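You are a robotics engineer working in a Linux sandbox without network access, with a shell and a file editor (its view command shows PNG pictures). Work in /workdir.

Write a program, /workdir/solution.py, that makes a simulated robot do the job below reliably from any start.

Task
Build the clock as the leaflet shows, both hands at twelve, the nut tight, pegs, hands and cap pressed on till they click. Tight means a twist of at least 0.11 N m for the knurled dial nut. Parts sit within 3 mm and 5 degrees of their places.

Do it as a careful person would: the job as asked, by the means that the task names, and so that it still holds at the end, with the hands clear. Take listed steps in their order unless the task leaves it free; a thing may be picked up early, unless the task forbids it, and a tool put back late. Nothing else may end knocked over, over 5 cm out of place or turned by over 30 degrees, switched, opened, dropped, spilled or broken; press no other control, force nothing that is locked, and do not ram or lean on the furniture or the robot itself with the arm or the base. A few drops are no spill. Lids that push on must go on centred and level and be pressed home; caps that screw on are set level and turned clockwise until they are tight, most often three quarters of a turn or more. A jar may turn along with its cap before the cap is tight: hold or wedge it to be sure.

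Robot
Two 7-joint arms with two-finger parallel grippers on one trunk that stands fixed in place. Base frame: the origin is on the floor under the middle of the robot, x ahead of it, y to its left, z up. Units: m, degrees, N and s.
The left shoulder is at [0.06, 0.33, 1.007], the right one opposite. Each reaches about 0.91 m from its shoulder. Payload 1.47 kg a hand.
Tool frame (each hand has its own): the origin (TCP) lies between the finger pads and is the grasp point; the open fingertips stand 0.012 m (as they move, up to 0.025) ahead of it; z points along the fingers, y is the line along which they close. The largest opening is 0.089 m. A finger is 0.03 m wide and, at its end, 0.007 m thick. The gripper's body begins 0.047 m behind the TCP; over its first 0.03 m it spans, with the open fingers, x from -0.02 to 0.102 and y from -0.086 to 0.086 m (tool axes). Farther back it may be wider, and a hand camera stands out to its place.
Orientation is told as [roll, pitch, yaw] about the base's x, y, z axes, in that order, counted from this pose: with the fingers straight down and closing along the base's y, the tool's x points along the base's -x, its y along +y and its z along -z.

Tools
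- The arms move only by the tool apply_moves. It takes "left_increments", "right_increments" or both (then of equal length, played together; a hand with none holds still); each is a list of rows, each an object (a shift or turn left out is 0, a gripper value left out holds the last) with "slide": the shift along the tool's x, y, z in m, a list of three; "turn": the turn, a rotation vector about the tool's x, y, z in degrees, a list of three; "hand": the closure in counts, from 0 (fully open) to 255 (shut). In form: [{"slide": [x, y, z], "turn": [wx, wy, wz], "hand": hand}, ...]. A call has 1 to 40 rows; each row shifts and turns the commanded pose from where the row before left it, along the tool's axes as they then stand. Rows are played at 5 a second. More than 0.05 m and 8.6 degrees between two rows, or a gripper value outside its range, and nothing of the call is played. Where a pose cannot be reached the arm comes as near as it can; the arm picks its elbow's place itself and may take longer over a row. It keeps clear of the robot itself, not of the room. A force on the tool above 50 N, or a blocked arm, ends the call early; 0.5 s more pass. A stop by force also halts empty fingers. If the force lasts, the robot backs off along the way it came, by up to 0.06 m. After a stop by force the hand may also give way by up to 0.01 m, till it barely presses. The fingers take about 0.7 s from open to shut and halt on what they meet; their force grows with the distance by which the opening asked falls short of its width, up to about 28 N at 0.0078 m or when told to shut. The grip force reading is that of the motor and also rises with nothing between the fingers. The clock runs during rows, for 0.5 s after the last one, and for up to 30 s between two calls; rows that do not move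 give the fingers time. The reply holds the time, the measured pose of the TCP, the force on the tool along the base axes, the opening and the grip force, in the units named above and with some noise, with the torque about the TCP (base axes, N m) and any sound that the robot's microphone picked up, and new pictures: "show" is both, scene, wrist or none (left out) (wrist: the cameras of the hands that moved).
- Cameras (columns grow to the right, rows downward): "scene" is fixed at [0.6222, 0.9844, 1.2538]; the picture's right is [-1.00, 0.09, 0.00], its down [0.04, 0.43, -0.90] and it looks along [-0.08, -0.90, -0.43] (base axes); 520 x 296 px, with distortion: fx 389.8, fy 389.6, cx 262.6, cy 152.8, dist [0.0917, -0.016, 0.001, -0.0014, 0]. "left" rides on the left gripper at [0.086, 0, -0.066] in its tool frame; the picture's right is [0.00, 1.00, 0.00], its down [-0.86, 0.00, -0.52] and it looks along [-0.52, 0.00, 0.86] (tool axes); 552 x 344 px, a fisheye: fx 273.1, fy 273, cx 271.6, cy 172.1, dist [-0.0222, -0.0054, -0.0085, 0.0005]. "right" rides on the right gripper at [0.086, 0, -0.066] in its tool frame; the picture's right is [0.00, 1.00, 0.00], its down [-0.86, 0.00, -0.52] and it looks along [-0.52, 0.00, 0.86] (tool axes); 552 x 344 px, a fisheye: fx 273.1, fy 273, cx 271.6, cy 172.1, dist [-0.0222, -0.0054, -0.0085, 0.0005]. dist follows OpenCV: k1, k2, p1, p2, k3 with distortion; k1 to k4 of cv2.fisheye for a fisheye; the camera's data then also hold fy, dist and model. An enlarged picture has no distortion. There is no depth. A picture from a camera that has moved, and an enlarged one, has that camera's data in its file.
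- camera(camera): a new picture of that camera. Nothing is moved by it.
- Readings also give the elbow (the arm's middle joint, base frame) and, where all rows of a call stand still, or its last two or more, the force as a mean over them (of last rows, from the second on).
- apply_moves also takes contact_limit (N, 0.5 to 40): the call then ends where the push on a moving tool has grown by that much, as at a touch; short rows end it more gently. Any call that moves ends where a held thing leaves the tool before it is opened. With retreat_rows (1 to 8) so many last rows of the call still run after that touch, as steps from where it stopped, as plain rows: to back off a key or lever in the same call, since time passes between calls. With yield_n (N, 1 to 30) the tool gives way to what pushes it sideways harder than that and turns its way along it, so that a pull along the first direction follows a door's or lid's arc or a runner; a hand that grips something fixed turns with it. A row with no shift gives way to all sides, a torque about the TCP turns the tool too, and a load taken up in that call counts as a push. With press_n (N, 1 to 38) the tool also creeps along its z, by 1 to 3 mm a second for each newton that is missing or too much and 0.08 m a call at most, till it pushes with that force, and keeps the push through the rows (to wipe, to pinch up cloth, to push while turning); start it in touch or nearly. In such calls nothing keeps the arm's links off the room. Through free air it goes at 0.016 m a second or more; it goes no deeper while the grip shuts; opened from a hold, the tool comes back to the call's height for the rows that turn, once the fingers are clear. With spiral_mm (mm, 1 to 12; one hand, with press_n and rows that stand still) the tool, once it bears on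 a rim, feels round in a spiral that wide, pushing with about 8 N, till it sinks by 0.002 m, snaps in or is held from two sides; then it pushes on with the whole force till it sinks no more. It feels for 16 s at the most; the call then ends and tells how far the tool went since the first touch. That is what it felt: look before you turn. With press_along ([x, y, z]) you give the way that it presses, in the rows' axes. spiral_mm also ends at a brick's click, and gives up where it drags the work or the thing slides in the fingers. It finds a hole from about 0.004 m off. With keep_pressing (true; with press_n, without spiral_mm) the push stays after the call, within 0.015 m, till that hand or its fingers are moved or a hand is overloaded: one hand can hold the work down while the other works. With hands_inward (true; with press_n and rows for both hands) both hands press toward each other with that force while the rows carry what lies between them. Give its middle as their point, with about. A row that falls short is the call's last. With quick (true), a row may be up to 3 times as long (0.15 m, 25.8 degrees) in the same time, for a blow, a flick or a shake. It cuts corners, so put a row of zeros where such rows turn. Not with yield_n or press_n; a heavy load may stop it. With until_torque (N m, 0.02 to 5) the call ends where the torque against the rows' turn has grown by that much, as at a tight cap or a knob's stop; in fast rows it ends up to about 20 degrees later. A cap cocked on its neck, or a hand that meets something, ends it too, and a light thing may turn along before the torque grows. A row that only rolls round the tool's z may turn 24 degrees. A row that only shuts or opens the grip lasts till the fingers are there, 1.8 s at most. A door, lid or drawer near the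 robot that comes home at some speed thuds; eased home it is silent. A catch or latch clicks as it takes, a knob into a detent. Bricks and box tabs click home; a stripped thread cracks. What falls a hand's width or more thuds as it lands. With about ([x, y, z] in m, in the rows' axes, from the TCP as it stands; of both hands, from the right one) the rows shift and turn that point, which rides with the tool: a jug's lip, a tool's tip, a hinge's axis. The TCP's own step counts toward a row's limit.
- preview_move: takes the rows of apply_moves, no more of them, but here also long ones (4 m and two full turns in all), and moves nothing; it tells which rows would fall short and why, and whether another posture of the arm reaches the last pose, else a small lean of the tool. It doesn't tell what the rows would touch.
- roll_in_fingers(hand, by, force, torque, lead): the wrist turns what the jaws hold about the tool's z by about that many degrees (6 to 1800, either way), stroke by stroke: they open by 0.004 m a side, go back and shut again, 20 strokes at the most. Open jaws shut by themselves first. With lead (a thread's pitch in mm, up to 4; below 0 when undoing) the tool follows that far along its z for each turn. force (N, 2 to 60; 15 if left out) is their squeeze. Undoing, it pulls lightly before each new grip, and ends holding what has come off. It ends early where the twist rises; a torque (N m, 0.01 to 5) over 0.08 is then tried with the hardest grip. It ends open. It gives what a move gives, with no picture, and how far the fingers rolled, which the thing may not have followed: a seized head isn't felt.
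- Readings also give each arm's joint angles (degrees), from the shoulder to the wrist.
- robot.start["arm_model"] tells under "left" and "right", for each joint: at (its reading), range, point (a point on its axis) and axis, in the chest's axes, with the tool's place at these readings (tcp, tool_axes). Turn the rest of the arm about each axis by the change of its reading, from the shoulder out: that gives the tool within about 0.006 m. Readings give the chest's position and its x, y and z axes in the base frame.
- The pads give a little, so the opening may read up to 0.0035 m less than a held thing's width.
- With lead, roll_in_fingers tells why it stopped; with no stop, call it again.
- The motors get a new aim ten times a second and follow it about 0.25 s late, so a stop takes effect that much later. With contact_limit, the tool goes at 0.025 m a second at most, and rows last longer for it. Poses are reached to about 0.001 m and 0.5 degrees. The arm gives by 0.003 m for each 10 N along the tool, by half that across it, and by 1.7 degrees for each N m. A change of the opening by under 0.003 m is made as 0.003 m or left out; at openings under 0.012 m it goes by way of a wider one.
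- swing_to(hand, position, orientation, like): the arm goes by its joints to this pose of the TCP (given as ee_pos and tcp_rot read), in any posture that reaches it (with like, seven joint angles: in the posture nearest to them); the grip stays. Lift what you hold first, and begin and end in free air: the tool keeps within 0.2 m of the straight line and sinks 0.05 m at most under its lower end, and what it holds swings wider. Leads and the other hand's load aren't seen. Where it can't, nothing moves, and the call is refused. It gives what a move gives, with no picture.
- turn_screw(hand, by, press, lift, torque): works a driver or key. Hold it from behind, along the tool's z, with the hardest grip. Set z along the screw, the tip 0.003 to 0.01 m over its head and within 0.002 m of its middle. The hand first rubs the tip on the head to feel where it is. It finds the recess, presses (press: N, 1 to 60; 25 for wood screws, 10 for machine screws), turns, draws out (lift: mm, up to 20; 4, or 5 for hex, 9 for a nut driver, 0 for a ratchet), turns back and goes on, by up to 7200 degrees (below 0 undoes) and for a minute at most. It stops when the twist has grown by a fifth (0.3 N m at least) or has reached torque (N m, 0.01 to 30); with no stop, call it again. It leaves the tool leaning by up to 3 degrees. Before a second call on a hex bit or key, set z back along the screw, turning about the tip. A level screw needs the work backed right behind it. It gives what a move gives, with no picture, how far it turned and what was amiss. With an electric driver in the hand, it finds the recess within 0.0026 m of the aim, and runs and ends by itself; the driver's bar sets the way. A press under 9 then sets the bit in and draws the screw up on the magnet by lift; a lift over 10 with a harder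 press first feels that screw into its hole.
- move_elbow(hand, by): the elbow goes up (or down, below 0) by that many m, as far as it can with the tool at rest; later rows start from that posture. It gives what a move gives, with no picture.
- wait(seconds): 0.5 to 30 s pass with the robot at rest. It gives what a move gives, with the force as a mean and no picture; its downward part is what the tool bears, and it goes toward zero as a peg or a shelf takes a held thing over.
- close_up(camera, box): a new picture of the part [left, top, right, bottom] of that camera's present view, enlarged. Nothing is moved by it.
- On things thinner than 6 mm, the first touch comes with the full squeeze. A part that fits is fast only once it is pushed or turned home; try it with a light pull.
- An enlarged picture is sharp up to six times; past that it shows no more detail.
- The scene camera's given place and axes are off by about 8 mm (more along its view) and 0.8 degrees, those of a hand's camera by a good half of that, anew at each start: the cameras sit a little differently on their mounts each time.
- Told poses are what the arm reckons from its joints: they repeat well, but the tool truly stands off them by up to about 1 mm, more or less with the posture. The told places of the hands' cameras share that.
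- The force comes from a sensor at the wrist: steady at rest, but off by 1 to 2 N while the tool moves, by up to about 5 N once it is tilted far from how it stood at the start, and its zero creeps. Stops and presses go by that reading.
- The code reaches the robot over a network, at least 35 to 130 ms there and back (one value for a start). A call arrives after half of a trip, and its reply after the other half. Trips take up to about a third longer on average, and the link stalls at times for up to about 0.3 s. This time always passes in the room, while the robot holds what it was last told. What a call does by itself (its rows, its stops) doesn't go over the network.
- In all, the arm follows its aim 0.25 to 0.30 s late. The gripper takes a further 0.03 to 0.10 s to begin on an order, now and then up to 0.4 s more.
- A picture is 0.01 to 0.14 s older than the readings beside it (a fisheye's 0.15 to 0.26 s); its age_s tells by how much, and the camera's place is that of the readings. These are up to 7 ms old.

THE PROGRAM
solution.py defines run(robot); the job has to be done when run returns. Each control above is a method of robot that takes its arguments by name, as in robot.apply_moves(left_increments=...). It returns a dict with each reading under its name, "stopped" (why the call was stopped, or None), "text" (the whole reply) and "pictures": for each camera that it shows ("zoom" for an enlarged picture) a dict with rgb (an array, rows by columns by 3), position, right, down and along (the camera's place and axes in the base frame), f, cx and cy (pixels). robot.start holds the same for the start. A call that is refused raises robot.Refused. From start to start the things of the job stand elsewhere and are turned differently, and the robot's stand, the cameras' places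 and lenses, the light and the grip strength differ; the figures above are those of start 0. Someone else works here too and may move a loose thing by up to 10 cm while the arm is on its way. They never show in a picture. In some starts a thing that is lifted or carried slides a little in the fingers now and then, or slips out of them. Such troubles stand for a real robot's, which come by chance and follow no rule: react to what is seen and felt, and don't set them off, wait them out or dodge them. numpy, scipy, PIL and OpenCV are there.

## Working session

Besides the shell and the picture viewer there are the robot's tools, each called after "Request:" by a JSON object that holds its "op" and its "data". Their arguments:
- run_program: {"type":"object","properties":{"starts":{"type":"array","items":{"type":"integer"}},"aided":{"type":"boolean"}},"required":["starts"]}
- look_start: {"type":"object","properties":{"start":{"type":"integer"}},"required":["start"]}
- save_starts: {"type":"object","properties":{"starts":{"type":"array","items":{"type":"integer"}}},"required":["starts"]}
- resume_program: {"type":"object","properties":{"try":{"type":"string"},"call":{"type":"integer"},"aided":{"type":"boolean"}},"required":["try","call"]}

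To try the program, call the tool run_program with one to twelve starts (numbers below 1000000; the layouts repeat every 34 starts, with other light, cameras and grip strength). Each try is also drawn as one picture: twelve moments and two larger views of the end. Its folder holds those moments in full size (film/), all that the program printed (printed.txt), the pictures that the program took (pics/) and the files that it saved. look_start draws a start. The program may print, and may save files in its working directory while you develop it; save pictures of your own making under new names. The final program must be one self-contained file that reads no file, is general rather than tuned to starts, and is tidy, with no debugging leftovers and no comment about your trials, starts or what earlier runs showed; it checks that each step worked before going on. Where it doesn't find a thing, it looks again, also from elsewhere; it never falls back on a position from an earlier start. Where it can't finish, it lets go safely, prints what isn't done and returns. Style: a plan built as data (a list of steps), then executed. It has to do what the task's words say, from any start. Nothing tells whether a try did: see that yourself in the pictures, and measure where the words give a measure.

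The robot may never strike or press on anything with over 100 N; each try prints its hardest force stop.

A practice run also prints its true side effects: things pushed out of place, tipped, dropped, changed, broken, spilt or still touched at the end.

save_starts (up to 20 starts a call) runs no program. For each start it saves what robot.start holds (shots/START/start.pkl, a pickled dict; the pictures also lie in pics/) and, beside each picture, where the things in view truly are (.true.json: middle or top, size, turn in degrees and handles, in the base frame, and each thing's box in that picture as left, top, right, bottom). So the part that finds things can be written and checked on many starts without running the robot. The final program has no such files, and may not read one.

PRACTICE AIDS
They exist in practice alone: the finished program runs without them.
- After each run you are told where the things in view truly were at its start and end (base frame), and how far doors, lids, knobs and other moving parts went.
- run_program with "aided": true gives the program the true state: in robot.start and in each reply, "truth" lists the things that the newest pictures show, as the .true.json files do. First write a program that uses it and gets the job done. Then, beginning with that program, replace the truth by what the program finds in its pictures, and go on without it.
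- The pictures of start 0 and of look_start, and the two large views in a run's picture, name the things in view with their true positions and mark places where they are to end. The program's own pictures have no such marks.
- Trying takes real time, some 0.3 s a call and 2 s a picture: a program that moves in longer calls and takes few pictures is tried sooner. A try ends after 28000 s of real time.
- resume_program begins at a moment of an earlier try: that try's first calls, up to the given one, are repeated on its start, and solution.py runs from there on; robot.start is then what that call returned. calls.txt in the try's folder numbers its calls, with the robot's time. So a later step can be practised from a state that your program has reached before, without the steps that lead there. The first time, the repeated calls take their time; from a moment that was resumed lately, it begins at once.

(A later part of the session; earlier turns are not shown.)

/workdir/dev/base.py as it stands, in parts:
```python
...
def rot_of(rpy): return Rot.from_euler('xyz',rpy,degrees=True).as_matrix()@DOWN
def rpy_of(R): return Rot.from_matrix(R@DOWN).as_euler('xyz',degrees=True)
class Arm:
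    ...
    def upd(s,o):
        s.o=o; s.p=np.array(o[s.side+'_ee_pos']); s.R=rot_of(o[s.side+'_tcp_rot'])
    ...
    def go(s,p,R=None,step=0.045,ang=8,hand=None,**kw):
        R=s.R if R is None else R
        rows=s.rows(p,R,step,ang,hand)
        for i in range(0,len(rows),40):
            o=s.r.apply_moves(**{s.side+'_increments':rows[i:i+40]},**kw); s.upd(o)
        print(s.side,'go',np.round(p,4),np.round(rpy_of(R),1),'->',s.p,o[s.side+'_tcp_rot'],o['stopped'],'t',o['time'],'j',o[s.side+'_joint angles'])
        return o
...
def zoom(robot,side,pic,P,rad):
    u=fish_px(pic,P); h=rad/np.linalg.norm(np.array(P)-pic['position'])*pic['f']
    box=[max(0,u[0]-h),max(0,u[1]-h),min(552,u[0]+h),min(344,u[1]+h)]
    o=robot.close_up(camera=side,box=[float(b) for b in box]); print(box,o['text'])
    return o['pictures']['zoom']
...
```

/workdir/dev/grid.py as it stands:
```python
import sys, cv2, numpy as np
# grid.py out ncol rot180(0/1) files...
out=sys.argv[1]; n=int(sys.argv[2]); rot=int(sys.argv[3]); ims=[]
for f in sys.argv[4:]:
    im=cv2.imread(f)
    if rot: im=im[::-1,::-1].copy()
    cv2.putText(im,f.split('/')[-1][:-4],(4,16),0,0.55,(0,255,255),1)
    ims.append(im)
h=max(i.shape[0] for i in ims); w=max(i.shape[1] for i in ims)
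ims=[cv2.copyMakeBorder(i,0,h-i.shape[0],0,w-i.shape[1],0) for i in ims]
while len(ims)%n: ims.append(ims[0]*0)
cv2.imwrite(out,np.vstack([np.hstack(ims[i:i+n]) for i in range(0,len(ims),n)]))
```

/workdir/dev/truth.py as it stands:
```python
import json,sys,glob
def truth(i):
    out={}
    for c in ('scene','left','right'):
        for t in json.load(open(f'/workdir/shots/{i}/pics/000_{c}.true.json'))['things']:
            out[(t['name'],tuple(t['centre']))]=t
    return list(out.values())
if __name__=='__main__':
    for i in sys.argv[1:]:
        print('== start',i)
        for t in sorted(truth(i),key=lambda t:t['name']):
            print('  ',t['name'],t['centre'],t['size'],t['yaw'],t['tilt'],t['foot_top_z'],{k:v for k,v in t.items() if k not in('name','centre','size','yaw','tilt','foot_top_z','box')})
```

View /workdir/v/a.png

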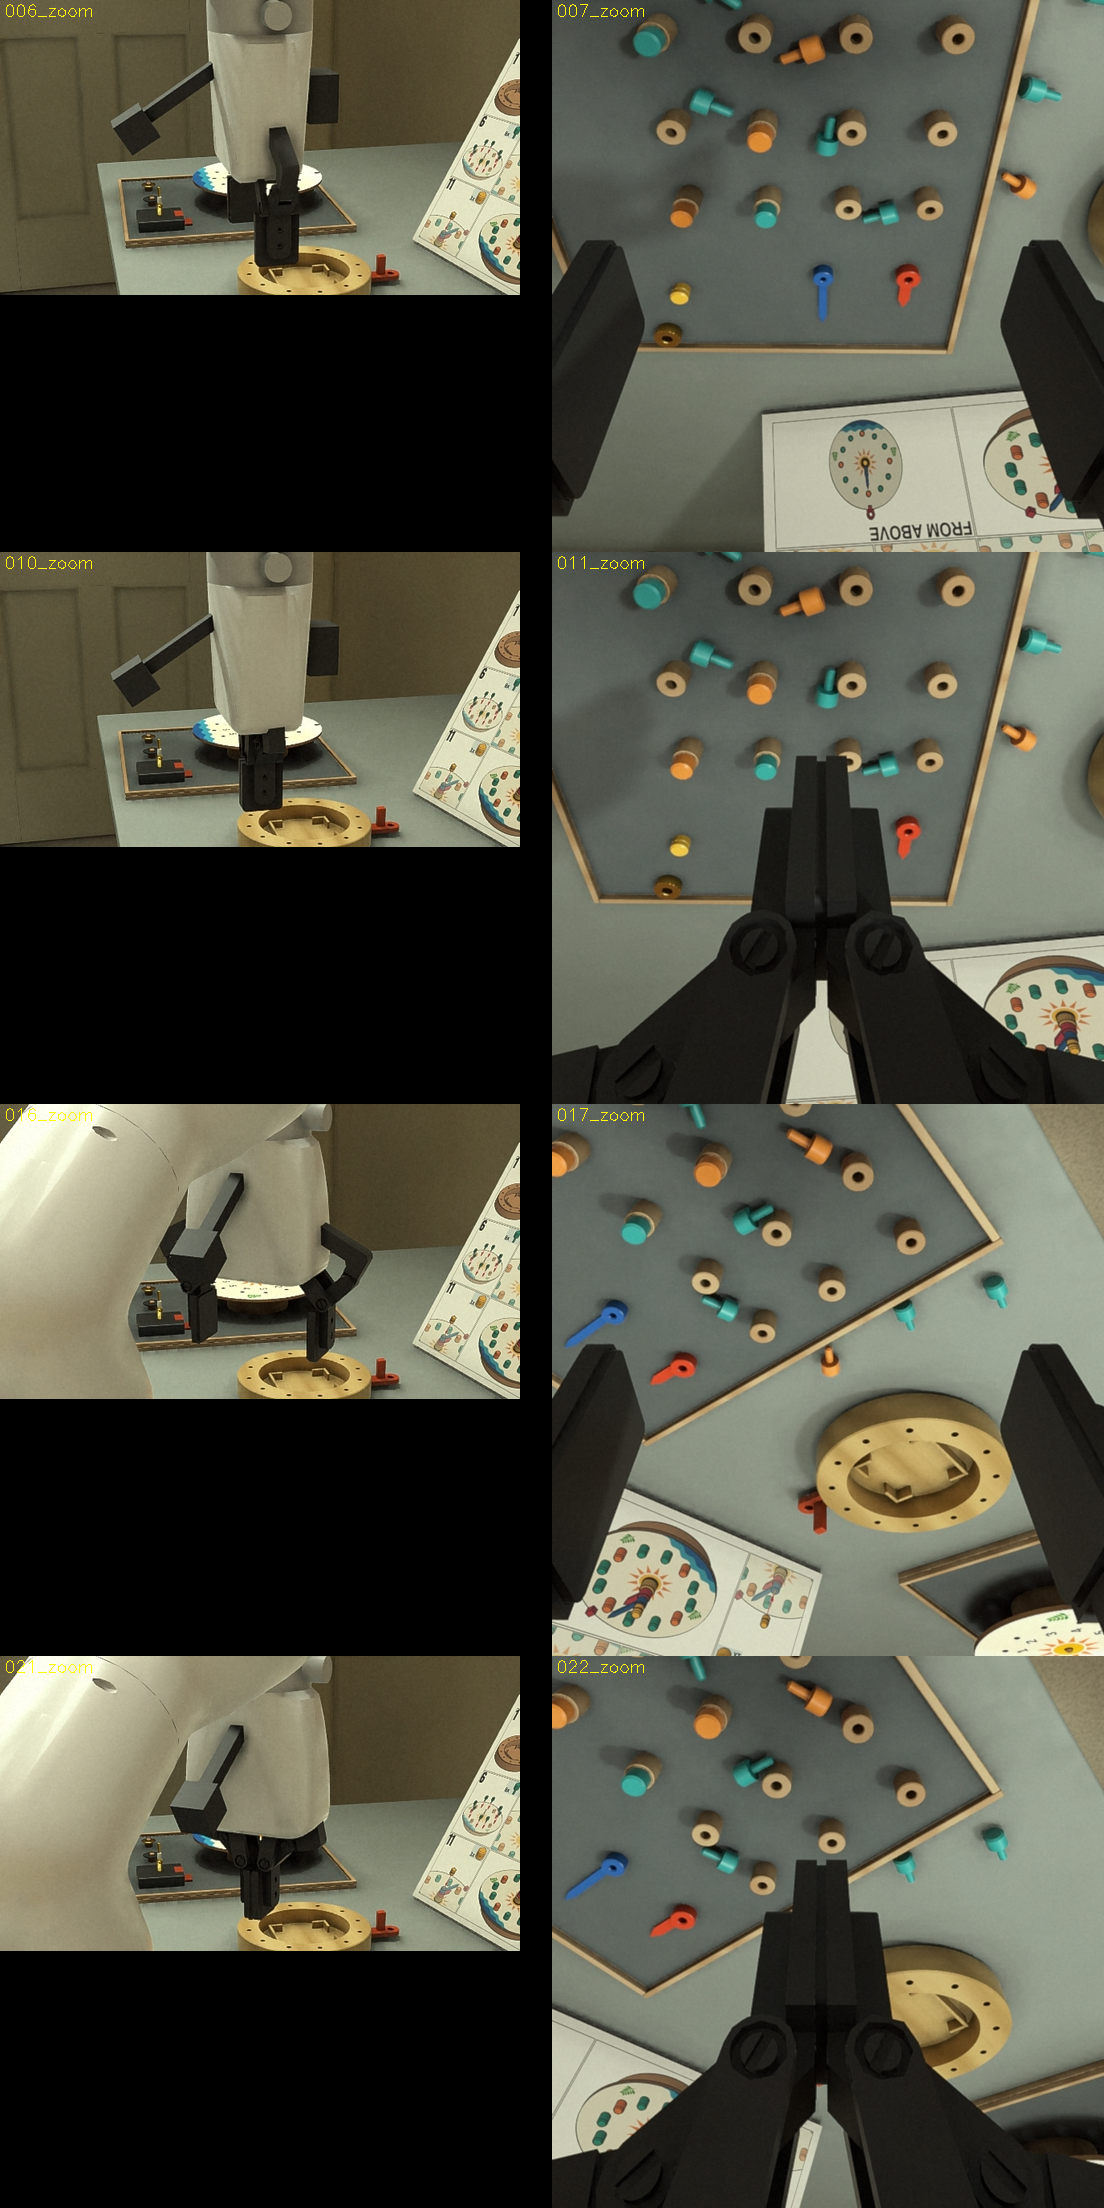

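Request:
{"op": "save_starts", "data": {"starts": [34,35,42,68,76,110]}}

```text
shots/34: start.pkl, pics/000_scene.true.json, pics/000_right.true.json, pics/000_left.true.json
shots/35: start.pkl, pics/000_scene.true.json, pics/000_right.true.json, pics/000_left.true.json
shots/42: start.pkl, pics/000_scene.true.json, pics/000_right.true.json, pics/000_left.true.json
shots/68: start.pkl, pics/000_scene.true.json, pics/000_right.true.json, pics/000_left.true.json
shots/76: start.pkl, pics/000_scene.true.json, pics/000_right.true.json, pics/000_left.true.json
shots/110: start.pkl, pics/000_scene.true.json, pics/000_right.true.json, pics/000_left.true.json
```

```bash
cd /workdir; python3 dev/truth.py 34 68 8 42 76 110 | cut -c1-110; python3 - <<'EOF'
import pickle,numpy as np
from scipy.spatial.transform import Rotation as Rot
np.set_printoptions(precision=4,suppress=True)
for i in (0,1,34):
  s=pickle.load(open(f'/workdir/shots/{i}/start.pkl','rb'))
  for side in ('left','right'):
    m=s['arm_model'][side]; P=np.array(m['point']); A=np.array(m['axis']); tcp=np.array(m['tcp']); T=np.array(m['tool_axes']).T
    # rewind to zero
    for j in range(7):
        R=Rot.from_rotvec(-A[j]*np.radians(m['at'][j])).as_matrix(); c=P[j].copy()
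        P[j+1:]=(P[j+1:]-c)@R.T+c; A[j+1:]=A[j+1:]@R.T; tcp=R@(tcp-c)+c; T=R@T
    print(i,side,P.tolist() and np.round(P,4).tolist(),np.round(A,3).tolist(),tcp,T.round(3).tolist())
EOF
```

```text
== start 34
   brass washer [0.537, 0.438, 0.759] [0.021, 0.02, 0.002] -90.0 0 [0.758, 0.76] {}
   clock case [0.693, 0.034, 0.76] [0.144, 0.181, 0.032] -89.0 0 [0.744, 0.776] {}
   clock movement [0.548, 0.281, 0.776] [0.053, 0.07, 0.053] -90.0 0 [0.75, 0.802] {}
   orange hour peg [0.627, -0.226, 0.762] [0.012, 0.012, 0.022] -87.0 0 [0.752, 0.773] {}
   orange hour peg [0.693, -0.076, 0.75] [0.012, 0.012, 0.022] -32.0 90 [0.744, 0.756] {}
   orange hour peg [0.645, -0.324, 0.756] [0.012, 0.012, 0.022] -108.0 90 [0.748, 0.763] {}
   printed clock dial [0.684, 0.358, 0.785] [0.179, 0.18, 0.004] -90.0 0 [0.783, 0.787] {}
   rubber washer [0.537, 0.366, 0.759] [0.025, 0.023, 0.002] -90.0 0 [0.758, 0.76] {}
   teal hour peg [0.505, -0.272, 0.75] [0.012, 0.012, 0.022] -152.0 90 [0.743, 0.757] {}
   teal hour peg [0.547, -0.298, 0.76] [0.012, 0.012, 0.022] -145.0 90 [0.753, 0.768] {}
   teal hour peg [0.622, -0.131, 0.762] [0.012, 0.012, 0.022] -87.0 0 [0.752, 0.773] {}
   teal hour peg [0.588, -0.113, 0.756] [0.012, 0.012, 0.022] -77.0 90 [0.747, 0.764] {}
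   teal hour peg [0.603, -0.165, 0.756] [0.012, 0.012, 0.022] -175.0 90 [0.748, 0.763] {}
   teal hour peg [0.63, -0.273, 0.762] [0.012, 0.012, 0.022] -87.0 0 [0.752, 0.773] {}
   teal hour peg [0.692, -0.162, 0.756] [0.012, 0.012, 0.022] 34.0 90 [0.748, 0.763] {}
   teal hour peg [0.68, -0.223, 0.762] [0.012, 0.012, 0.022] -87.0 0 [0.752, 0.773] {}
== start 68
   brass washer [0.537, 0.438, 0.759] [0.021, 0.02, 0.002] -90.0 0 [0.758, 0.76] {}
   clock case [0.693, 0.034, 0.76] [0.144, 0.181, 0.032] -89.0 0 [0.744, 0.776] {}
   clock movement [0.548, 0.281, 0.776] [0.053, 0.07, 0.053] -90.0 0 [0.75, 0.802] {}
   orange hour peg [0.627, -0.226, 0.762] [0.012, 0.012, 0.022] -87.0 0 [0.752, 0.773] {}
   orange hour peg [0.693, -0.076, 0.75] [0.012, 0.012, 0.022] -32.0 90 [0.744, 0.756] {}
   orange hour peg [0.645, -0.324, 0.756] [0.012, 0.012, 0.022] -108.0 90 [0.748, 0.763] {}
   printed clock dial [0.684, 0.358, 0.785] [0.179, 0.18, 0.004] -90.0 0 [0.783, 0.787] {}
   rubber washer [0.537, 0.366, 0.759] [0.025, 0.023, 0.002] -90.0 0 [0.758, 0.76] {}
   teal hour peg [0.505, -0.272, 0.75] [0.012, 0.012, 0.022] -152.0 90 [0.743, 0.757] {}
   teal hour peg [0.547, -0.298, 0.76] [0.012, 0.012, 0.022] -145.0 90 [0.753, 0.768] {}
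   teal hour peg [0.622, -0.131, 0.762] [0.012, 0.012, 0.022] -87.0 0 [0.752, 0.773] {}
   teal hour peg [0.588, -0.113, 0.756] [0.012, 0.012, 0.022] -77.0 90 [0.747, 0.764] {}
   teal hour peg [0.603, -0.165, 0.756] [0.012, 0.012, 0.022] -175.0 90 [0.748, 0.763] {}
   teal hour peg [0.63, -0.273, 0.762] [0.012, 0.012, 0.022] -87.0 0 [0.752, 0.773] {}
   teal hour peg [0.692, -0.162, 0.756] [0.012, 0.012, 0.022] 34.0 90 [0.748, 0.763] {}
   teal hour peg [0.68, -0.223, 0.762] [0.012, 0.012, 0.022] -87.0 0 [0.752, 0.773] {}
== start 8
   brass washer [0.59, 0.418, 0.758] [0.021, 0.02, 0.002] -92.0 0 [0.757, 0.759] {}
   clock case [0.691, -0.024, 0.759] [0.147, 0.185, 0.033] -87.0 0 [0.743, 0.776] {}
   clock movement [0.595, 0.258, 0.775] [0.054, 0.072, 0.054] -92.0 0 [0.749, 0.802] {}
   orange hour peg [0.638, -0.294, 0.755] [0.013, 0.013, 0.022] 78.0 90 [0.747, 0.762] {}
   orange hour peg [0.698, -0.124, 0.754] [0.013, 0.013, 0.022] 101.0 180 [0.743, 0.765] {}
   orange hour peg [0.687, -0.361, 0.755] [0.013, 0.013, 0.022] 12.0 90 [0.747, 0.762] {}
   printed clock dial [0.737, 0.33, 0.784] [0.183, 0.184, 0.004] -92.0 0 [0.783, 0.786] {}
   rubber washer [0.587, 0.345, 0.758] [0.025, 0.024, 0.002] -92.0 0 [0.757, 0.759] {}
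   teal hour peg [0.567, -0.264, 0.755] [0.013, 0.013, 0.022] -55.0 90 [0.747, 0.762] {}
   teal hour peg [0.568, -0.361, 0.755] [0.013, 0.013, 0.022] 87.0 90 [0.747, 0.762] {}
   teal hour peg [0.65, -0.155, 0.755] [0.013, 0.013, 0.022] -48.0 90 [0.747, 0.762] {}
   teal hour peg [0.568, -0.15, 0.755] [0.013, 0.013, 0.022] 144.0 90 [0.748, 0.761] {}
   teal hour peg [0.636, -0.222, 0.762] [0.013, 0.013, 0.022] -92.0 0 [0.751, 0.773] {}
   teal hour peg [0.624, -0.347, 0.755] [0.013, 0.013, 0.022] -16.0 90 [0.747, 0.762] {}
   teal hour peg [0.73, -0.206, 0.755] [0.013, 0.013, 0.022] -8.0 90 [0.747, 0.762] {}
   teal hour peg [0.68, -0.257, 0.755] [0.013, 0.013, 0.022] -62.0 90 [0.747, 0.762] {}
== start 42
   brass washer [0.59, 0.418, 0.758] [0.021, 0.02, 0.002] -92.0 0 [0.757, 0.759] {}
   clock case [0.691, -0.024, 0.759] [0.147, 0.185, 0.033] -87.0 0 [0.743, 0.776] {}
   clock movement [0.595, 0.258, 0.775] [0.054, 0.072, 0.054] -92.0 0 [0.749, 0.802] {}
   orange hour peg [0.638, -0.294, 0.755] [0.013, 0.013, 0.022] 78.0 90 [0.747, 0.762] {}
   orange hour peg [0.698, -0.124, 0.754] [0.013, 0.013, 0.022] 101.0 180 [0.743, 0.765] {}
   orange hour peg [0.687, -0.361, 0.755] [0.013, 0.013, 0.022] 12.0 90 [0.747, 0.762] {}
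   printed clock dial [0.737, 0.33, 0.784] [0.183, 0.184, 0.004] -92.0 0 [0.783, 0.786] {}
   rubber washer [0.587, 0.345, 0.758] [0.025, 0.024, 0.002] -92.0 0 [0.757, 0.759] {}
   teal hour peg [0.567, -0.264, 0.755] [0.013, 0.013, 0.022] -55.0 90 [0.747, 0.762] {}
   teal hour peg [0.568, -0.361, 0.755] [0.013, 0.013, 0.022] 87.0 90 [0.747, 0.762] {}
   teal hour peg [0.65, -0.155, 0.755] [0.013, 0.013, 0.022] -48.0 90 [0.747, 0.762] {}
   teal hour peg [0.568, -0.15, 0.755] [0.013, 0.013, 0.022] 144.0 90 [0.748, 0.761] {}
   teal hour peg [0.636, -0.222, 0.762] [0.013, 0.013, 0.022] -92.0 0 [0.751, 0.773] {}
   teal hour peg [0.624, -0.347, 0.755] [0.013, 0.013, 0.022] -16.0 90 [0.747, 0.762] {}
   teal hour peg [0.73, -0.206, 0.755] [0.013, 0.013, 0.022] -8.0 90 [0.747, 0.762] {}
   teal hour peg [0.68, -0.257, 0.755] [0.013, 0.013, 0.022] -62.0 90 [0.747, 0.762] {}
== start 76
   brass washer [0.59, 0.418, 0.758] [0.021, 0.02, 0.002] -92.0 0 [0.757, 0.759] {}
   clock case [0.691, -0.024, 0.759] [0.147, 0.185, 0.033] -87.0 0 [0.743, 0.776] {}
   clock movement [0.595, 0.258, 0.775] [0.054, 0.072, 0.054] -92.0 0 [0.749, 0.802] {}
   orange hour peg [0.638, -0.294, 0.755] [0.013, 0.013, 0.022] 78.0 90 [0.747, 0.762] {}
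   orange hour peg [0.698, -0.124, 0.754] [0.013, 0.013, 0.022] 101.0 180 [0.743, 0.765] {}
   orange hour peg [0.687, -0.361, 0.755] [0.013, 0.013, 0.022] 12.0 90 [0.747, 0.762] {}
   printed clock dial [0.737, 0.33, 0.784] [0.183, 0.184, 0.004] -92.0 0 [0.783, 0.786] {}
   rubber washer [0.587, 0.345, 0.758] [0.025, 0.024, 0.002] -92.0 0 [0.757, 0.759] {}
   teal hour peg [0.567, -0.264, 0.755] [0.013, 0.013, 0.022] -55.0 90 [0.747, 0.762] {}
   teal hour peg [0.568, -0.361, 0.755] [0.013, 0.013, 0.022] 87.0 90 [0.747, 0.762] {}
   teal hour peg [0.65, -0.155, 0.755] [0.013, 0.013, 0.022] -48.0 90 [0.747, 0.762] {}
   teal hour peg [0.568, -0.15, 0.755] [0.013, 0.013, 0.022] 144.0 90 [0.748, 0.761] {}
   teal hour peg [0.636, -0.222, 0.762] [0.013, 0.013, 0.022] -92.0 0 [0.751, 0.773] {}
   teal hour peg [0.624, -0.347, 0.755] [0.013, 0.013, 0.022] -16.0 90 [0.747, 0.762] {}
   teal hour peg [0.73, -0.206, 0.755] [0.013, 0.013, 0.022] -8.0 90 [0.747, 0.762] {}
   teal hour peg [0.68, -0.257, 0.755] [0.013, 0.013, 0.022] -62.0 90 [0.747, 0.762] {}
== start 110
   brass washer [0.59, 0.418, 0.758] [0.021, 0.02, 0.002] -92.0 0 [0.757, 0.759] {}
   clock case [0.691, -0.024, 0.759] [0.147, 0.185, 0.033] -87.0 0 [0.743, 0.776] {}
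   clock movement [0.595, 0.258, 0.775] [0.054, 0.072, 0.054] -92.0 0 [0.749, 0.802] {}
   orange hour peg [0.638, -0.294, 0.755] [0.013, 0.013, 0.022] 78.0 90 [0.747, 0.762] {}
   orange hour peg [0.698, -0.124, 0.754] [0.013, 0.013, 0.022] 101.0 180 [0.743, 0.765] {}
   orange hour peg [0.687, -0.361, 0.755] [0.013, 0.013, 0.022] 12.0 90 [0.747, 0.762] {}
   printed clock dial [0.737, 0.33, 0.784] [0.183, 0.184, 0.004] -92.0 0 [0.783, 0.786] {}
   rubber washer [0.587, 0.345, 0.758] [0.025, 0.024, 0.002] -92.0 0 [0.757, 0.759] {}
   teal hour peg [0.567, -0.264, 0.755] [0.013, 0.013, 0.022] -55.0 90 [0.747, 0.762] {}
   teal hour peg [0.568, -0.361, 0.755] [0.013, 0.013, 0.022] 87.0 90 [0.747, 0.762] {}
   teal hour peg [0.65, -0.155, 0.755] [0.013, 0.013, 0.022] -48.0 90 [0.747, 0.762] {}
   teal hour peg [0.568, -0.15, 0.755] [0.013, 0.013, 0.022] 144.0 90 [0.748, 0.761] {}
   teal hour peg [0.636, -0.222, 0.762] [0.013, 0.013, 0.022] -92.0 0 [0.751, 0.773] {}
   teal hour peg [0.624, -0.347, 0.755] [0.013, 0.013, 0.022] -16.0 90 [0.747, 0.762] {}
   teal hour peg [0.73, -0.206, 0.755] [0.013, 0.013, 0.022] -8.0 90 [0.747, 0.762] {}
   teal hour peg [0.68, -0.257, 0.755] [0.013, 0.013, 0.022] -62.0 90 [0.747, 0.762] {}
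0 left [[0.06, 0.33, 0.0], [0.06, 0.33, 0.0], [0.06, 0.3299, 0.293], [0.1125, 0.33, 0.293], [0.0351, 0.33, 0.6356], [0.0351, 0.33, 0.6356], [-0.0409, 0.33, 0.7325]] [[0.0, 0.0, -1.0], [0.0, 1.0, 0.0], [-0.0, -0.0, -1.0], [0.0, 1.0, -0.0], [0.0, 0.0, -1.0], [0.0, 1.0, -0.0], [0.0, 0.0, -1.0]] [-0.041   0.3301  0.8823] [[-1.0, -0.0, -0.0], [0.0, -1.0, -0.0], [-0.0, -0.0, 1.0]]
0 right [[0.06, -0.33, 0.0], [0.06, -0.33, 0.0], [0.06, -0.33, 0.293], [0.1125, -0.33, 0.293], [0.0351, -0.33, 0.6355], [0.0351, -0.33, 0.6355], [-0.0409, -0.33, 0.7325]] [[0.0, 0.0, 1.0], [-0.0, 1.0, 0.0], [0.0, -0.0, 1.0], [-0.0, 1.0, -0.0], [0.0, 0.0, 1.0], [-0.0, 1.0, 0.0], [0.0, 0.0, 1.0]] [-0.0409 -0.3299  0.8823] [[-1.0, 0.0, 0.0], [-0.0, -1.0, 0.0], [0.0, 0.0, 1.0]]
1 left [[0.06, 0.33, 0.0], [0.06, 0.33, 0.0], [0.06, 0.33, 0.293], [0.1125, 0.33, 0.293], [0.0351, 0.33, 0.6356], [0.0351, 0.33, 0.6356], [-0.0409, 0.33, 0.7326]] [[0.0, 0.0, -1.0], [0.0, 1.0, 0.0], [-0.0, 0.0, -1.0], [-0.0, 1.0, -0.0], [-0.0, -0.0, -1.0], [-0.0, 1.0, -0.0], [-0.0, -0.0, -1.0]] [-0.0408  0.33    0.8824] [[-1.0, 0.0, 0.0], [-0.0, -1.0, 0.0], [0.0, 0.0, 1.0]]
1 right [[0.06, -0.33, 0.0], [0.06, -0.33, 0.0], [0.0601, -0.33, 0.293], [0.1126, -0.3301, 0.2929], [0.0351, -0.3301, 0.6354], [0.0351, -0.3301, 0.6354], [-0.0408, -0.33, 0.7324]] [[0.0, 0.0, 1.0], [0.0, 1.0, 0.0], [0.0, -0.0, 1.0], [0.0, 1.0, 0.0], [0.0, -0.0, 1.0], [0.0, 1.0, 0.0], [0.0, -0.0, 1.0]] [-0.0407 -0.3301  0.8822] [[-1.0, -0.0, 0.0], [0.0, -1.0, -0.0], [0.0, -0.0, 1.0]]
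34 left [[0.06, 0.33, 0.0], [0.06, 0.33, 0.0], [0.06, 0.33, 0.293], [0.1125, 0.33, 0.293], [0.035, 0.33, 0.6355], [0.035, 0.33, 0.6355], [-0.0409, 0.33, 0.7325]] [[0.0, 0.0, -1.0], [-0.0, 1.0, 0.0], [0.0, -0.0, -1.0], [-0.0, 1.0, -0.0], [-0.0, 0.0, -1.0], [-0.0, 1.0, 0.0], [-0.0, 0.0, -1.0]] [-0.0409  0.3299  0.8823] [[-1.0, -0.0, 0.0], [0.0, -1.0, -0.0], [0.0, -0.0, 1.0]]
34 right [[0.06, -0.33, 0.0], [0.06, -0.33, 0.0], [0.06, -0.33, 0.293], [0.1125, -0.33, 0.2929], [0.035, -0.33, 0.6354], [0.035, -0.33, 0.6354], [-0.041, -0.33, 0.7324]] [[0.0, 0.0, 1.0], [-0.0, 1.0, 0.0], [0.0, -0.0, 1.0], [-0.0, 1.0, -0.0], [-0.0, 0.0, 1.0], [0.0, 1.0, -0.0], [-0.0, 0.0, 1.0]] [-0.0411 -0.3299  0.8822] [[-1.0, -0.0, -0.0], [0.0, -1.0, 0.0], [-0.0, 0.0, 1.0]]
```

```bash
cd /workdir; cat > dev/kin.py <<'EOF'
def axis_rot(a,t):
    x,y,z=a; c,s=np.cos(t),np.sin(t); C=1-c
    return np.array([[c+x*x*C,x*y*C-z*s,x*z*C+y*s],[y*x*C+z*s,c+y*y*C,y*z*C-x*s],[z*x*C-y*s,z*y*C+x*s,c+z*z*C]])
class Chain:
    def __init__(s,start,side):
        m=start['arm_model'][side]; c=np.array(start['chest position'])
        s.q0=np.radians(m['at']); s.lim=np.radians(m['range']); s.P=np.array(m['point'])+c
        s.A=np.array(m['axis']); s.A/=np.linalg.norm(s.A,axis=1)[:,None]; s.tcp=np.array(m['tcp'])+c
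        s.T=Rot.from_matrix(np.array(m['tool_axes']).T).as_matrix(); s.sign=np.array([-1,1,-1,1,-1,1,-1.]) if side=='left' else np.ones(7)
    def fk(s,q):
        R=np.eye(3); t=np.zeros(3); P=np.empty((7,3)); A=np.empty((7,3))
        for j in range(7):
            P[j]=R@s.P[j]+t; A[j]=R@s.A[j]
            R=R@axis_rot(s.A[j],q[j]-s.q0[j]); t=P[j]-R@s.P[j]
        return R@s.tcp+t,R@s.T,P,A
    def ik(s,p,R,q,rest=None,n=60):
        q=np.array(q,float)
        for it in range(n):
            pc,Rc,P,A=s.fk(q)
            e=np.r_[p-pc,0.3*Rot.from_matrix(R@Rc.T).as_rotvec()]
            J=np.vstack([np.cross(A,pc-P).T,0.3*A.T])
            Ji=J.T@np.linalg.inv(J@J.T+1e-4*np.eye(6))
            dq=Ji@e
            if rest is not None and it<n-15:
                g=np.zeros(7); g[2]=rest-q[2]; dq+=(np.eye(7)-Ji@J)@g*0.5
            m=np.abs(dq).max()
            if m>0.3: dq*=0.3/m
            q=np.clip(q+dq,s.lim[:,0]+0.03,s.lim[:,1]-0.03)
            if m<1e-4: break
        return q,np.linalg.norm(e)
    def natural(s,p,R,q3=0.):
        az=np.arctan2(p[1]-s.P[0][1],p[0]-s.P[0][0]); best=None
        yaw=np.arctan2(R[1,0],R[0,0])
        for q5,q6 in ((0,1.0),(1.3,0.8),(-1.3,0.8),(0,-0.3)):
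            q7=(az-yaw+np.pi)%(2*np.pi)-np.pi
            q=np.array([az,0.5,q3,1.4,q5,q6,np.clip(q7-q5,-2.9,2.9)])*s.sign
            q,e=s.ik(np.array(p),R,q,rest=q3*s.sign[2])
            c=e*1000+np.abs(q[4])*0.3+abs(q[2]-q3*s.sign[2])
            if best is None or c<best[0]: best=(c,q,e)
        return np.degrees(best[1]),best[2]
def tool(head,tilt=0,roll=0):
    """camera side faces the heading; fingers lean toward the heading by tilt."""
    return Rot.from_euler('z',head+180,degrees=True).as_matrix()@rot_of([0,tilt,0])@Rot.from_euler('z',roll,degrees=True).as_matrix()
def swing(arm,p,R,q3=0.):
    ch=Chain(arm.r.start,arm.side) if not hasattr(arm,'ch') else arm.ch
    q,e=ch.natural(p,R,np.radians(q3))
    o=arm.r.swing_to(hand=arm.side,position=[float(a) for a in p],orientation=rpy_of(R).tolist(),like=q.tolist()); arm.upd(o)
    print(arm.side,'swing',np.round(p,4),'e %.4f'%e,q.round(0),'->',arm.p,o[arm.side+'_joint angles'],o['stopped'],'t',o['time'])
    return o
def tipz(w): return 0.059098+np.sqrt(0.055**2-(w/2+0.026003-0.035)**2)+0.061-0.15
def counts(w): return int(np.clip(round(255*(1-w/0.0888)),0,255))
EOF
cat > dev/e4.py <<'EOF'
def run(robot):
    L=Arm(robot,'left'); R=Arm(robot,'right')
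    print(tool(0,30))
    P=np.array([0.55,-0.2,0.9])
    swing(R,[0.55,-0.3,1.0],tool(0)); R.go(P,tool(0),hand=counts(0.012))
    print(R.o['text'])
    # left camera looks horizontally toward -y
    Rl=tool(90,-58.9); print(Rl@np.array([-0.517,0,0.856]))
    cam=P+[0,0.4,0.1]
    swing(L,cam-Rl@np.array([0.086,0,-0.066]),Rl); robot.wait(seconds=1)
    for head in (0,90):
        R.go(P,tool(head)); robot.wait(seconds=1)
        pic=robot.camera(camera='left')['pictures']['left']
        print(R.o['right_ee_pos'],R.o['right_tcp_rot'])
        zoom(robot,'left',pic,P+[0,0,0.06],0.11); zoom(robot,'left',pic,P+[0,0,0.02],0.055);zoom(robot,'left',pic,P+[0,0,0.2],0.16)
    R.go(P,tool(90),hand=0); robot.wait(seconds=1); zoom(robot,'left',pic,P+[0,0,0.06],0.11)
    # how near do the hands come
    R.go(P,tool(90,45),hand=255)
    swing(L,P+[0,0.2,0],tool(-90,45)); L.go(L.p,hand=255)
    for d in (0.09,0.07,0.06,0.05,0.045,0.04,0.036):
        o=L.go(P+[0,d,0],tool(-90,45),contact_limit=3); print(o['text'][:300])
    pic=robot.camera(camera='left')['pictures']['left']
    zoom(robot,'left',pic,P+[0,0.018,-0.018],0.03)
    L.go(P+[0,0.3,0.1],tool(-90,0))
    for p,h,t in (([0.55,-0.3,0.85],0,0),([0.75,-0.1,0.85],20,30),([0.5,-0.3,0.85],0,0),([0.6,-0.2,0.85],90,0),([0.6,-0.2,0.85],160,0),([0.6,-0.2,0.85],0,0),([0.6,-0.2,0.85],-150,0),([0.6,-0.2,0.85],0,0),([0.57,-0.25,0.87],0,85),([0.55,-0.3,0.85],0,0)):
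        o=R.go(p,tool(h,t)); print(o['right_elbow'])
EOF
cat dev/base.py dev/kin.py dev/e4.py > solution.py
```

```text
(no output)
```

Request:
{"op": "run_program", "data": {"starts": [9]}}

```text
start 9: the program ran to its end; ended at 76 s after 42 calls; force stops 0; side effects: none; picture: runs/007_start9/film.png
truly, at the start (base frame, m): clock case middle [0.687, -0.003, 0.747], turned -91.0 degrees; clock movement middle [0.542, 0.236, 0.763], turned -93.0 degrees; printed clock dial middle [0.687, 0.309, 0.772], turned -93.0 degrees; rubber washer middle [0.535, 0.325, 0.746], turned -93.0 degrees; brass washer middle [0.538, 0.399, 0.746], turned -93.0 degrees; teal hour peg middle [0.53, -0.299, 0.742], turned -34.0 degrees; teal hour peg middle [0.549, -0.332, 0.749], turned -91.0 degrees; orange hour peg middle [0.604, -0.284, 0.749], turned -91.0 degrees; teal hour peg middle [0.586, -0.13, 0.736], turned 73.0 degrees; teal hour peg middle [0.532, -0.111, 0.736], turned -10.0 degrees; orange hour peg middle [0.648, -0.131, 0.736], turned 146.0 degrees; teal hour peg middle [0.61, -0.247, 0.742], turned -98.0 degrees; teal hour peg middle [0.591, -0.31, 0.742], turned 154.0 degrees; orange hour peg middle [0.657, -0.333, 0.749], turned -91.0 degrees; teal hour peg middle [0.67, -0.215, 0.742], turned -160.0 degrees; teal hour peg middle [0.658, -0.284, 0.749], turned -91.0 degrees
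truly, at the end (base frame, m): clock case middle [0.687, -0.003, 0.747], turned -91.0 degrees; clock movement middle [0.542, 0.236, 0.763], turned -93.0 degrees; teal hour peg middle [0.53, -0.299, 0.742], turned -34.0 degrees; teal hour peg middle [0.549, -0.332, 0.749], turned -91.0 degrees; orange hour peg middle [0.604, -0.284, 0.749], turned -91.0 degrees; teal hour peg middle [0.586, -0.13, 0.736], turned 73.0 degrees; teal hour peg middle [0.532, -0.111, 0.736], turned -10.0 degrees; orange hour peg middle [0.648, -0.131, 0.736], turned 146.0 degrees; teal hour peg middle [0.61, -0.247, 0.742], turned -98.0 degrees; teal hour peg middle [0.591, -0.31, 0.742], turned 154.0 degrees; orange hour peg middle [0.657, -0.333, 0.749], turned -91.0 degrees; teal hour peg middle [0.67, -0.215, 0.742], turned -160.0 degrees; teal hour peg middle [0.658, -0.284, 0.749], turned -91.0 degrees; orange hour peg middle [0.561, -0.261, 0.742], turned -160.0 degrees; knurled dial nut middle [0.794, -0.37, 0.74], turned 172.0 degrees; short hour hand middle [0.741, -0.192, 0.74], turned -91.0 degrees
ded pose now lies on the row's line, as far along as the tool got t 41.2 j [32.5, 32.5, 6.2, 94.9, 57.9, 37.6, -96.1]
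time: 41.2
left_ee_pos: [0.5503, -0.1539, 0.9003]
left_tcp_rot: [-0.1, 45.0, 89.9]
left_force: [-0.1, 0.6, 0.4]
left_moment: [-0.07, 0.02, -0.03]
left_opening: 0.0
left_grasp_force: 23.0
left_joint angles: [32.5, 32.5, 6.2, 94.9, 57.9, 37.6, -96.1]
left_elbow: [0.2272, 0.217, 1.2259]
right_ee_pos: [
[np.float64(203.87214433179872), np.float64(141.22011132867556), np.float64(333.9750500128654), np.float64(271.32301700974216)] 3.95 times; it has an f, cx and cy of its own
left go [0.55 0.1  1.  ] [ 0.  0. 90.] -> [0.5497 0.1008 1.0002] [-0.1, 0.2, 90.2] None t 43.3 j [36.0, 12.7, -12.3, 96.1, 3.0, 71.3, -66.8]
right go [ 0.55 -0.3   0.85] [  0.   0. 180.] -> [ 0.5505 -0.3079  0.8483] [0.2, 0.0, 179.9] None t 46.5 j [7.5, 13.0, -5.0, 121.7, 1.3, 45.4, 1.8]
[0.1772, -0.3191, 1.281]
right go [ 0.75 -0.1   0.85] [   0.   30. -160.] -> [ 0.7497 -0.1001  0.8497] [0.0, 30.0, -159.8] None t 48.6 j [16.2, 40.6, 2.6, 91.1, -1.3, 18.3, -1.4]
[0.2811, -0.264, 1.195]
right go [ 0.5  -0.3   0.85] [  0.   0. 180.] -> [ 0.4991 -0.2991  0.8501] [-0.3, 0.0, 179.8] None t 51.0 j [8.3, 4.3, -4.3, 132.9, 0.9, 42.8, 3.5]
[0.1339, -0.3231, 1.295]
right go [ 0.6  -0.2   0.85] [  0.   0. -90.] -> [ 0.6004 -0.1993  0.8502] [-0.1, -0.3, -89.8] None t 54.0 j [5.7, 24.1, 8.9, 105.4, -5.0, 51.1, -73.2]
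[0.225, -0.3054, 1.253]
right go [ 0.6  -0.2   0.85] [  0.   0. -20.] -> [ 0.6001 -0.2008  0.8499] [0.0, -0.3, -20.1] None t 56.5 j [-5.0, 24.9, 20.8, 105.8, -11.3, 51.0, -138.8]
[0.229, -0.3261, 1.252]
right go [ 0.6  -0.2   0.85] [  0.   0. 180.] -> [ 0.6003 -0.2008  0.85  ] [-0.1, -0.2, -179.9] None t 61.2 j [19.1, 23.9, -6.3, 105.5, 3.4, 50.9, 11.0]
[0.2191, -0.2809, 1.254]
right go [ 0.6  -0.2   0.85] [ 0.  0. 30.] -> [ 0.6001 -0.2005  0.8495] [0.1, -0.2, 29.9] None t 65.6 j [40.2, 26.8, -30.2, 105.6, 16.9, 51.9, 152.3]
[0.2089, -0.2389, 1.2479]
right go [ 0.6  -0.2   0.85] [  0.   0. 180.] -> [ 0.6    -0.2008  0.85  ] [0.4, -0.1, -179.9] None t 70.0 j [17.7, 23.8, -4.6, 105.6, 1.9, 50.9, 12.1]
[0.219, -0.2838, 1.254]
right go [ 0.57 -0.25  0.87] [  0.  85. 180.] -> [ 0.5698 -0.2491  0.87  ] [-1.9, 85.0, 178.0] None t 73.0 j [74.8, 75.8, -55.7, 148.1, 25.7, -74.4, 60.6]
[0.178, -0.0601, 1.0499]
right go [ 0.55 -0.3   0.85] [  0.   0. 180.] -> [ 0.5504 -0.3006  0.8501] [-0.3, 0.2, -179.8] None t 76.3 j [19.2, 13.2, -16.4, 121.7, 5.5, 45.5, -0.9]
[0.174, -0.306, 1.2809]
```

```bash
cd /workdir; grep -v -E "^(left|right)_|^chest|^time" runs/007_start9/printed.txt | cut -c1-400; p=runs/007_start9/pics; z=($(ls $p/*zoom.png)); python3 dev/grid.py v/a.png 3 1 ${z[@]}; for f in ${z[@]}; do cat ${f/png/json}; echo; done
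```

```text
[[ 8.66025404e-01 -1.22464680e-16  5.00000000e-01]
 [-1.06057524e-16 -1.00000000e+00 -6.12323400e-17]
 [ 5.00000000e-01  0.00000000e+00 -8.66025404e-01]]
right swing [ 0.55 -0.3   1.  ] e 0.0000 [  3.   3.  -0. 108.  -0.  69.   3.] -> [ 0.55   -0.3001  1.    ] [11.4, 3.1, -8.1, 107.8, 0.4, 69.4, 3.1] None t 3.7
right go [ 0.55 -0.2   0.9 ] [  0.   0. 180.] -> [ 0.5508 -0.2     0.8996] [-0.2, 0.2, 179.9] None t 5.1 j [17.4, 11.1, -2.7, 114.8, 0.8, 53.9, 14.3]
right joints allow a turn about the tool's z of: [160.0, -190.0]
[-2.22047348e-16 -1.00001236e+00  5.37553229e-04]
left swing [0.55   0.0991 1.0395] e 0.0000 [  5.   6.   0. 113.  64.  72.  66.] -> [0.5508 0.099  1.0397] [8.3, 6.4, -3.7, 112.6, 64.2, 71.8, 66.6] None t 10.1
right go [ 0.55 -0.2   0.9 ] [  0.   0. 180.] -> [ 0.5492 -0.1997  0.9004] [0.3, 0.1, 179.9] None t 12.4 j [17.6, 11.0, -2.7, 114.8, 0.3, 54.2, 14.8]
[0.5492, -0.1997, 0.9004] [0.3, 0.1, 179.9]
[np.float64(195.0364554243587), np.float64(70.3509896667295), np.float64(344.6266781272967), np.float64(219.94121236966748)] 3.40 times; it has an f, cx and cy of its own
[np.float64(232.97201978024745), np.float64(81.66233967299834), np.float64(306.65376737851125), np.float64(155.34408727126217)] 7.07 times; it has an f, cx and cy of its own
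[np.float64(163.8032216865923), np.float64(133.10705192667467), np.float64(376.1814945946144), 344] 2.06 times; it has an f, cx and cy of its own
right go [ 0.55 -0.2   0.9 ] [  0.   0. -90.] -> [ 0.5511 -0.1997  0.9003] [-0.1, 0.1, -89.7] None t 17.2 j [9.4, 11.4, 5.7, 114.3, -1.3, 54.5, -74.5]
[0.5511, -0.1997, 0.9003] [-0.1, 0.1, -89.7]
[np.float64(195.03644308248104), np.float64(70.3779941549399), np.float64(344.62666578541905), np.float64(219.96821685787788)] 3.40 times; it has an f, cx and cy of its own
[np.float64(232.97199534612847), np.float64(81.68850677230961), np.float64(306.65374294439226), np.float64(155.37025437057343)] 7.06 times; it has an f, cx and cy of its own
[np.float64(163.80324900089622), np.float64(133.1326476059252), np.float64(376.1815219089183), 344] 2.06 times; it has an f, cx and cy of its own
right go [ 0.55 -0.2   0.9 ] [  0.   0. -90.] -> [ 0.5497 -0.2005  0.9002] [-0.2, 0.1, -90.3] None t 19.7 j [9.4, 11.1, 5.6, 114.7, -1.2, 54.4, -74.1]
[np.float64(195.03644308248104), np.float64(70.3779941549399), np.float64(344.62666578541905), np.float64(219.96821685787788)] 3.40 times; it has an f, cx and cy of its own
right go [ 0.55 -0.2   0.9 ] [  0.  45. -90.] -> [ 0.5493 -0.1995  0.9001] [0.2, 44.9, -89.8] None t 23.5 j [-9.1, 14.0, 7.8, 118.8, 51.1, 61.2, -123.1]
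left swing [0.55 0.   0.9 ] e 0.0000 [  23.   20.    0.  112.   62.   48. -111.] -> [ 5.503e-01 -2.000e-04  9.002e-01] [19.5, 19.6, 3.6, 112.5, 61.2, 46.5, -111.0] None t 27.8
left go [ 5.503e-01 -2.000e-04  9.002e-01] [-0.2 45.  89.9] -> [ 0.5503 -0.      0.9003] [-0.2, 45.0, 90.0] None t 29.2 j [19.5, 19.5, 3.6, 112.5, 61.2, 46.5, -111.0]
left go [ 0.55 -0.11  0.9 ] [-0. 45. 90.] -> [ 0.549  -0.1106  0.9004] [-0.2, 45.0, 89.9] None t 34.2 j [29.6, 27.9, 5.1, 101.3, 60.4, 39.6, -101.2]
left go [ 0.55 -0.13  0.9 ] [-0. 45. 90.] -> [ 0.55   -0.1291  0.8992] [0.6, 44.8, 90.5] None t 35.6 j [31.0, 30.2, 5.3, 98.3, 59.1, 39.2, -98.4]
left go [ 0.55 -0.14  0.9 ] [-0. 45. 90.] -> [ 0.5503 -0.1406  0.8996] [-0.1, 44.9, 89.5] None t 36.6 j [31.7, 31.3, 5.6, 96.6, 58.5, 38.8, -97.9]
left go [ 0.55 -0.15  0.9 ] [-0. 45. 90.] -> [ 0.5507 -0.1478  0.9007] [0.0, 45.5, 90.1] stopped in row 1 (left hand): the force on the tool changed by as much as was asked (hand on the other arm); the commanded pose now lies on the row's line, as far along as the tool got t 37.9 j [31.9, 31.9, 6.0, 95.8, 59.0, 38.1, -97.4]
left go [ 0.55  -0.155  0.9  ] [-0. 45. 90.] -> [ 0.5503 -0.1496  0.9006] [-0.1, 45.0, 90.0] stopped in row 1 (left hand): the force on the tool changed by as much as was asked (hand on the other arm); the commanded pose now lies on the row's line, as far along as the tool got t 39.0 j [32.4, 32.0, 5.9, 95.6, 58.3, 37.8, -96.6]
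left go [ 0.55 -0.16  0.9 ] [-0. 45. 90.] -> [ 0.5501 -0.1515  0.8999] [-0.1, 45.0, 89.9] stopped in row 1 (left hand): the force on the tool changed by as much as was asked (hand on the other arm); the commanded pose now lies on the row's line, as far along as the tool got t 40.1 j [32.4, 32.2, 6.1, 95.4, 58.1, 37.7, -96.5]
left go [ 0.55  -0.164  0.9  ] [-0. 45. 90.] -> [ 0.5503 -0.1539  0.9003] [-0.1, 45.0, 89.9] stopped in row 1 (left hand): the force on the tool changed by as much as was asked (hand on the other arm); the commanded pose now lies on the row's line, as far along as the tool got t 41.2 j [32.5, 32.5, 6.2, 94.9, 57.9, 37.6, -96.1]
[np.float64(203.87214433179872), np.float64(141.22011132867556), np.float64(333.9750500128654), np.float64(271.32301700974216)] 3.95 times; it has an f, cx and cy of its own
left go [0.55 0.1  1.  ] [ 0.  0. 90.] -> [0.5497 0.1008 1.0002] [-0.1, 0.2, 90.2] None t 43.3 j [36.0, 12.7, -12.3, 96.1, 3.0, 71.3, -66.8]
right go [ 0.55 -0.3   0.85] [  0.   0. 180.] -> [ 0.5505 -0.3079  0.8483] [0.2, 0.0, 179.9] None t 46.5 j [7.5, 13.0, -5.0, 121.7, 1.3, 45.4, 1.8]
[0.1772, -0.3191, 1.281]
right go [ 0.75 -0.1   0.85] [   0.   30. -160.] -> [ 0.7497 -0.1001  0.8497] [0.0, 30.0, -159.8] None t 48.6 j [16.2, 40.6, 2.6, 91.1, -1.3, 18.3, -1.4]
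[0.2811, -0.264, 1.195]
right go [ 0.5  -0.3   0.85] [  0.   0. 180.] -> [ 0.4991 -0.2991  0.8501] [-0.3, 0.0, 179.8] None t 51.0 j [8.3, 4.3, -4.3, 132.9, 0.9, 42.8, 3.5]
[0.1339, -0.3231, 1.295]
right go [ 0.6  -0.2   0.85] [  0.   0. -90.] -> [ 0.6004 -0.1993  0.8502] [-0.1, -0.3, -89.8] None t 54.0 j [5.7, 24.1, 8.9, 105.4, -5.0, 51.1, -73.2]
[0.225, -0.3054, 1.253]
right go [ 0.6  -0.2   0.85] [  0.   0. -20.] -> [ 0.6001 -0.2008  0.8499] [0.0, -0.3, -20.1] None t 56.5 j [-5.0, 24.9, 20.8, 105.8, -11.3, 51.0, -138.8]
[0.229, -0.3261, 1.252]
right go [ 0.6  -0.2   0.85] [  0.   0. 180.] -> [ 0.6003 -0.2008  0.85  ] [-0.1, -0.2, -179.9] None t 61.2 j [19.1, 23.9, -6.3, 105.5, 3.4, 50.9, 11.0]
[0.2191, -0.2809, 1.254]
right go [ 0.6  -0.2   0.85] [ 0.  0. 30.] -> [ 0.6001 -0.2005  0.8495] [0.1, -0.2, 29.9] None t 65.6 j [40.2, 26.8, -30.2, 105.6, 16.9, 51.9, 152.3]
[0.2089, -0.2389, 1.2479]
right go [ 0.6  -0.2   0.85] [  0.   0. 180.] -> [ 0.6    -0.2008  0.85  ] [0.4, -0.1, -179.9] None t 70.0 j [17.7, 23.8, -4.6, 105.6, 1.9, 50.9, 12.1]
[0.219, -0.2838, 1.254]
right go [ 0.57 -0.25  0.87] [  0.  85. 180.] -> [ 0.5698 -0.2491  0.87  ] [-1.9, 85.0, 178.0] None t 73.0 j [74.8, 75.8, -55.7, 148.1, 25.7, -74.4, 60.6]
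[0.178, -0.0601, 1.0499]
right go [ 0.55 -0.3   0.85] [  0.   0. 180.] -> [ 0.5504 -0.3006  0.8501] [-0.3, 0.2, -179.8] None t 76.3 j [19.2, 13.2, -16.4, 121.7, 5.5, 45.5, -0.9]
[0.174, -0.306, 1.2809]
{"position": [0.5519, 0.1995, 1.0014], "right": [1.0, 0.0015, 0.0014], "down": [-0.0014, -0.0046, 1.0], "along": [0.0015, -1.0, -0.0046], "f": 929.8, "cx": 282.7, "cy": 379.2, "age_s": 0.216}
{"position": [0.5519, 0.1995, 1.0014], "right": [1.0, 0.0015, 0.0014], "down": [-0.0014, -0.0046, 1.0], "along": [0.0015, -1.0, -0.0046], "f": 1930.5, "cx": 289.2, "cy": 670.7, "age_s": 0.209}
{"position": [0.5519, 0.1995, 1.0014], "right": [1.0, 0.0016, 0.0014], "down": [-0.0014, -0.0046, 1.0], "along": [0.0016, -1.0, -0.0046], "f": 561.9, "cx": 280.7, "cy": 94.6, "age_s": 0.212}
{"position": [0.5519, 0.1995, 1.0014], "right": [1.0, 0.0016, 0.0014], "down": [-0.0013, -0.0045, 1.0], "along": [0.0016, -1.0, -0.0045], "f": 929.8, "cx": 282.7, "cy": 379.0, "age_s": 0.186}
{"position": [0.5519, 0.1995, 1.0014], "right": [1.0, 0.0015, 0.0014], "down": [-0.0014, -0.0045, 1.0], "along": [0.0015, -1.0, -0.0045], "f": 1927.1, "cx": 289.2, "cy": 669.5, "age_s": 0.203}
{"position": [0.5519, 0.1995, 1.0014], "right": [1.0, 0.0015, 0.0014], "down": [-0.0014, -0.0046, 1.0], "along": [0.0015, -1.0, -0.0046], "f": 561.9, "cx": 280.7, "cy": 94.6, "age_s": 0.186}
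{"position": [0.5519, 0.1995, 1.0014], "right": [1.0, 0.0015, 0.0014], "down": [-0.0014, -0.0046, 1.0], "along": [0.0015, -1.0, -0.0046], "f": 929.8, "cx": 282.7, "cy": 379.0, "age_s": 0.195}
{"position": [0.5485, -0.1675, 1.0071], "right": [-1.0, -0.0004, -0.0021], "down": [0.0001, 0.9712, -0.2383], "along": [0.0022, -0.2383, -0.9712], "f": 1079.6, "cx": 287.6, "cy": 127.7, "age_s": 0.201}
```

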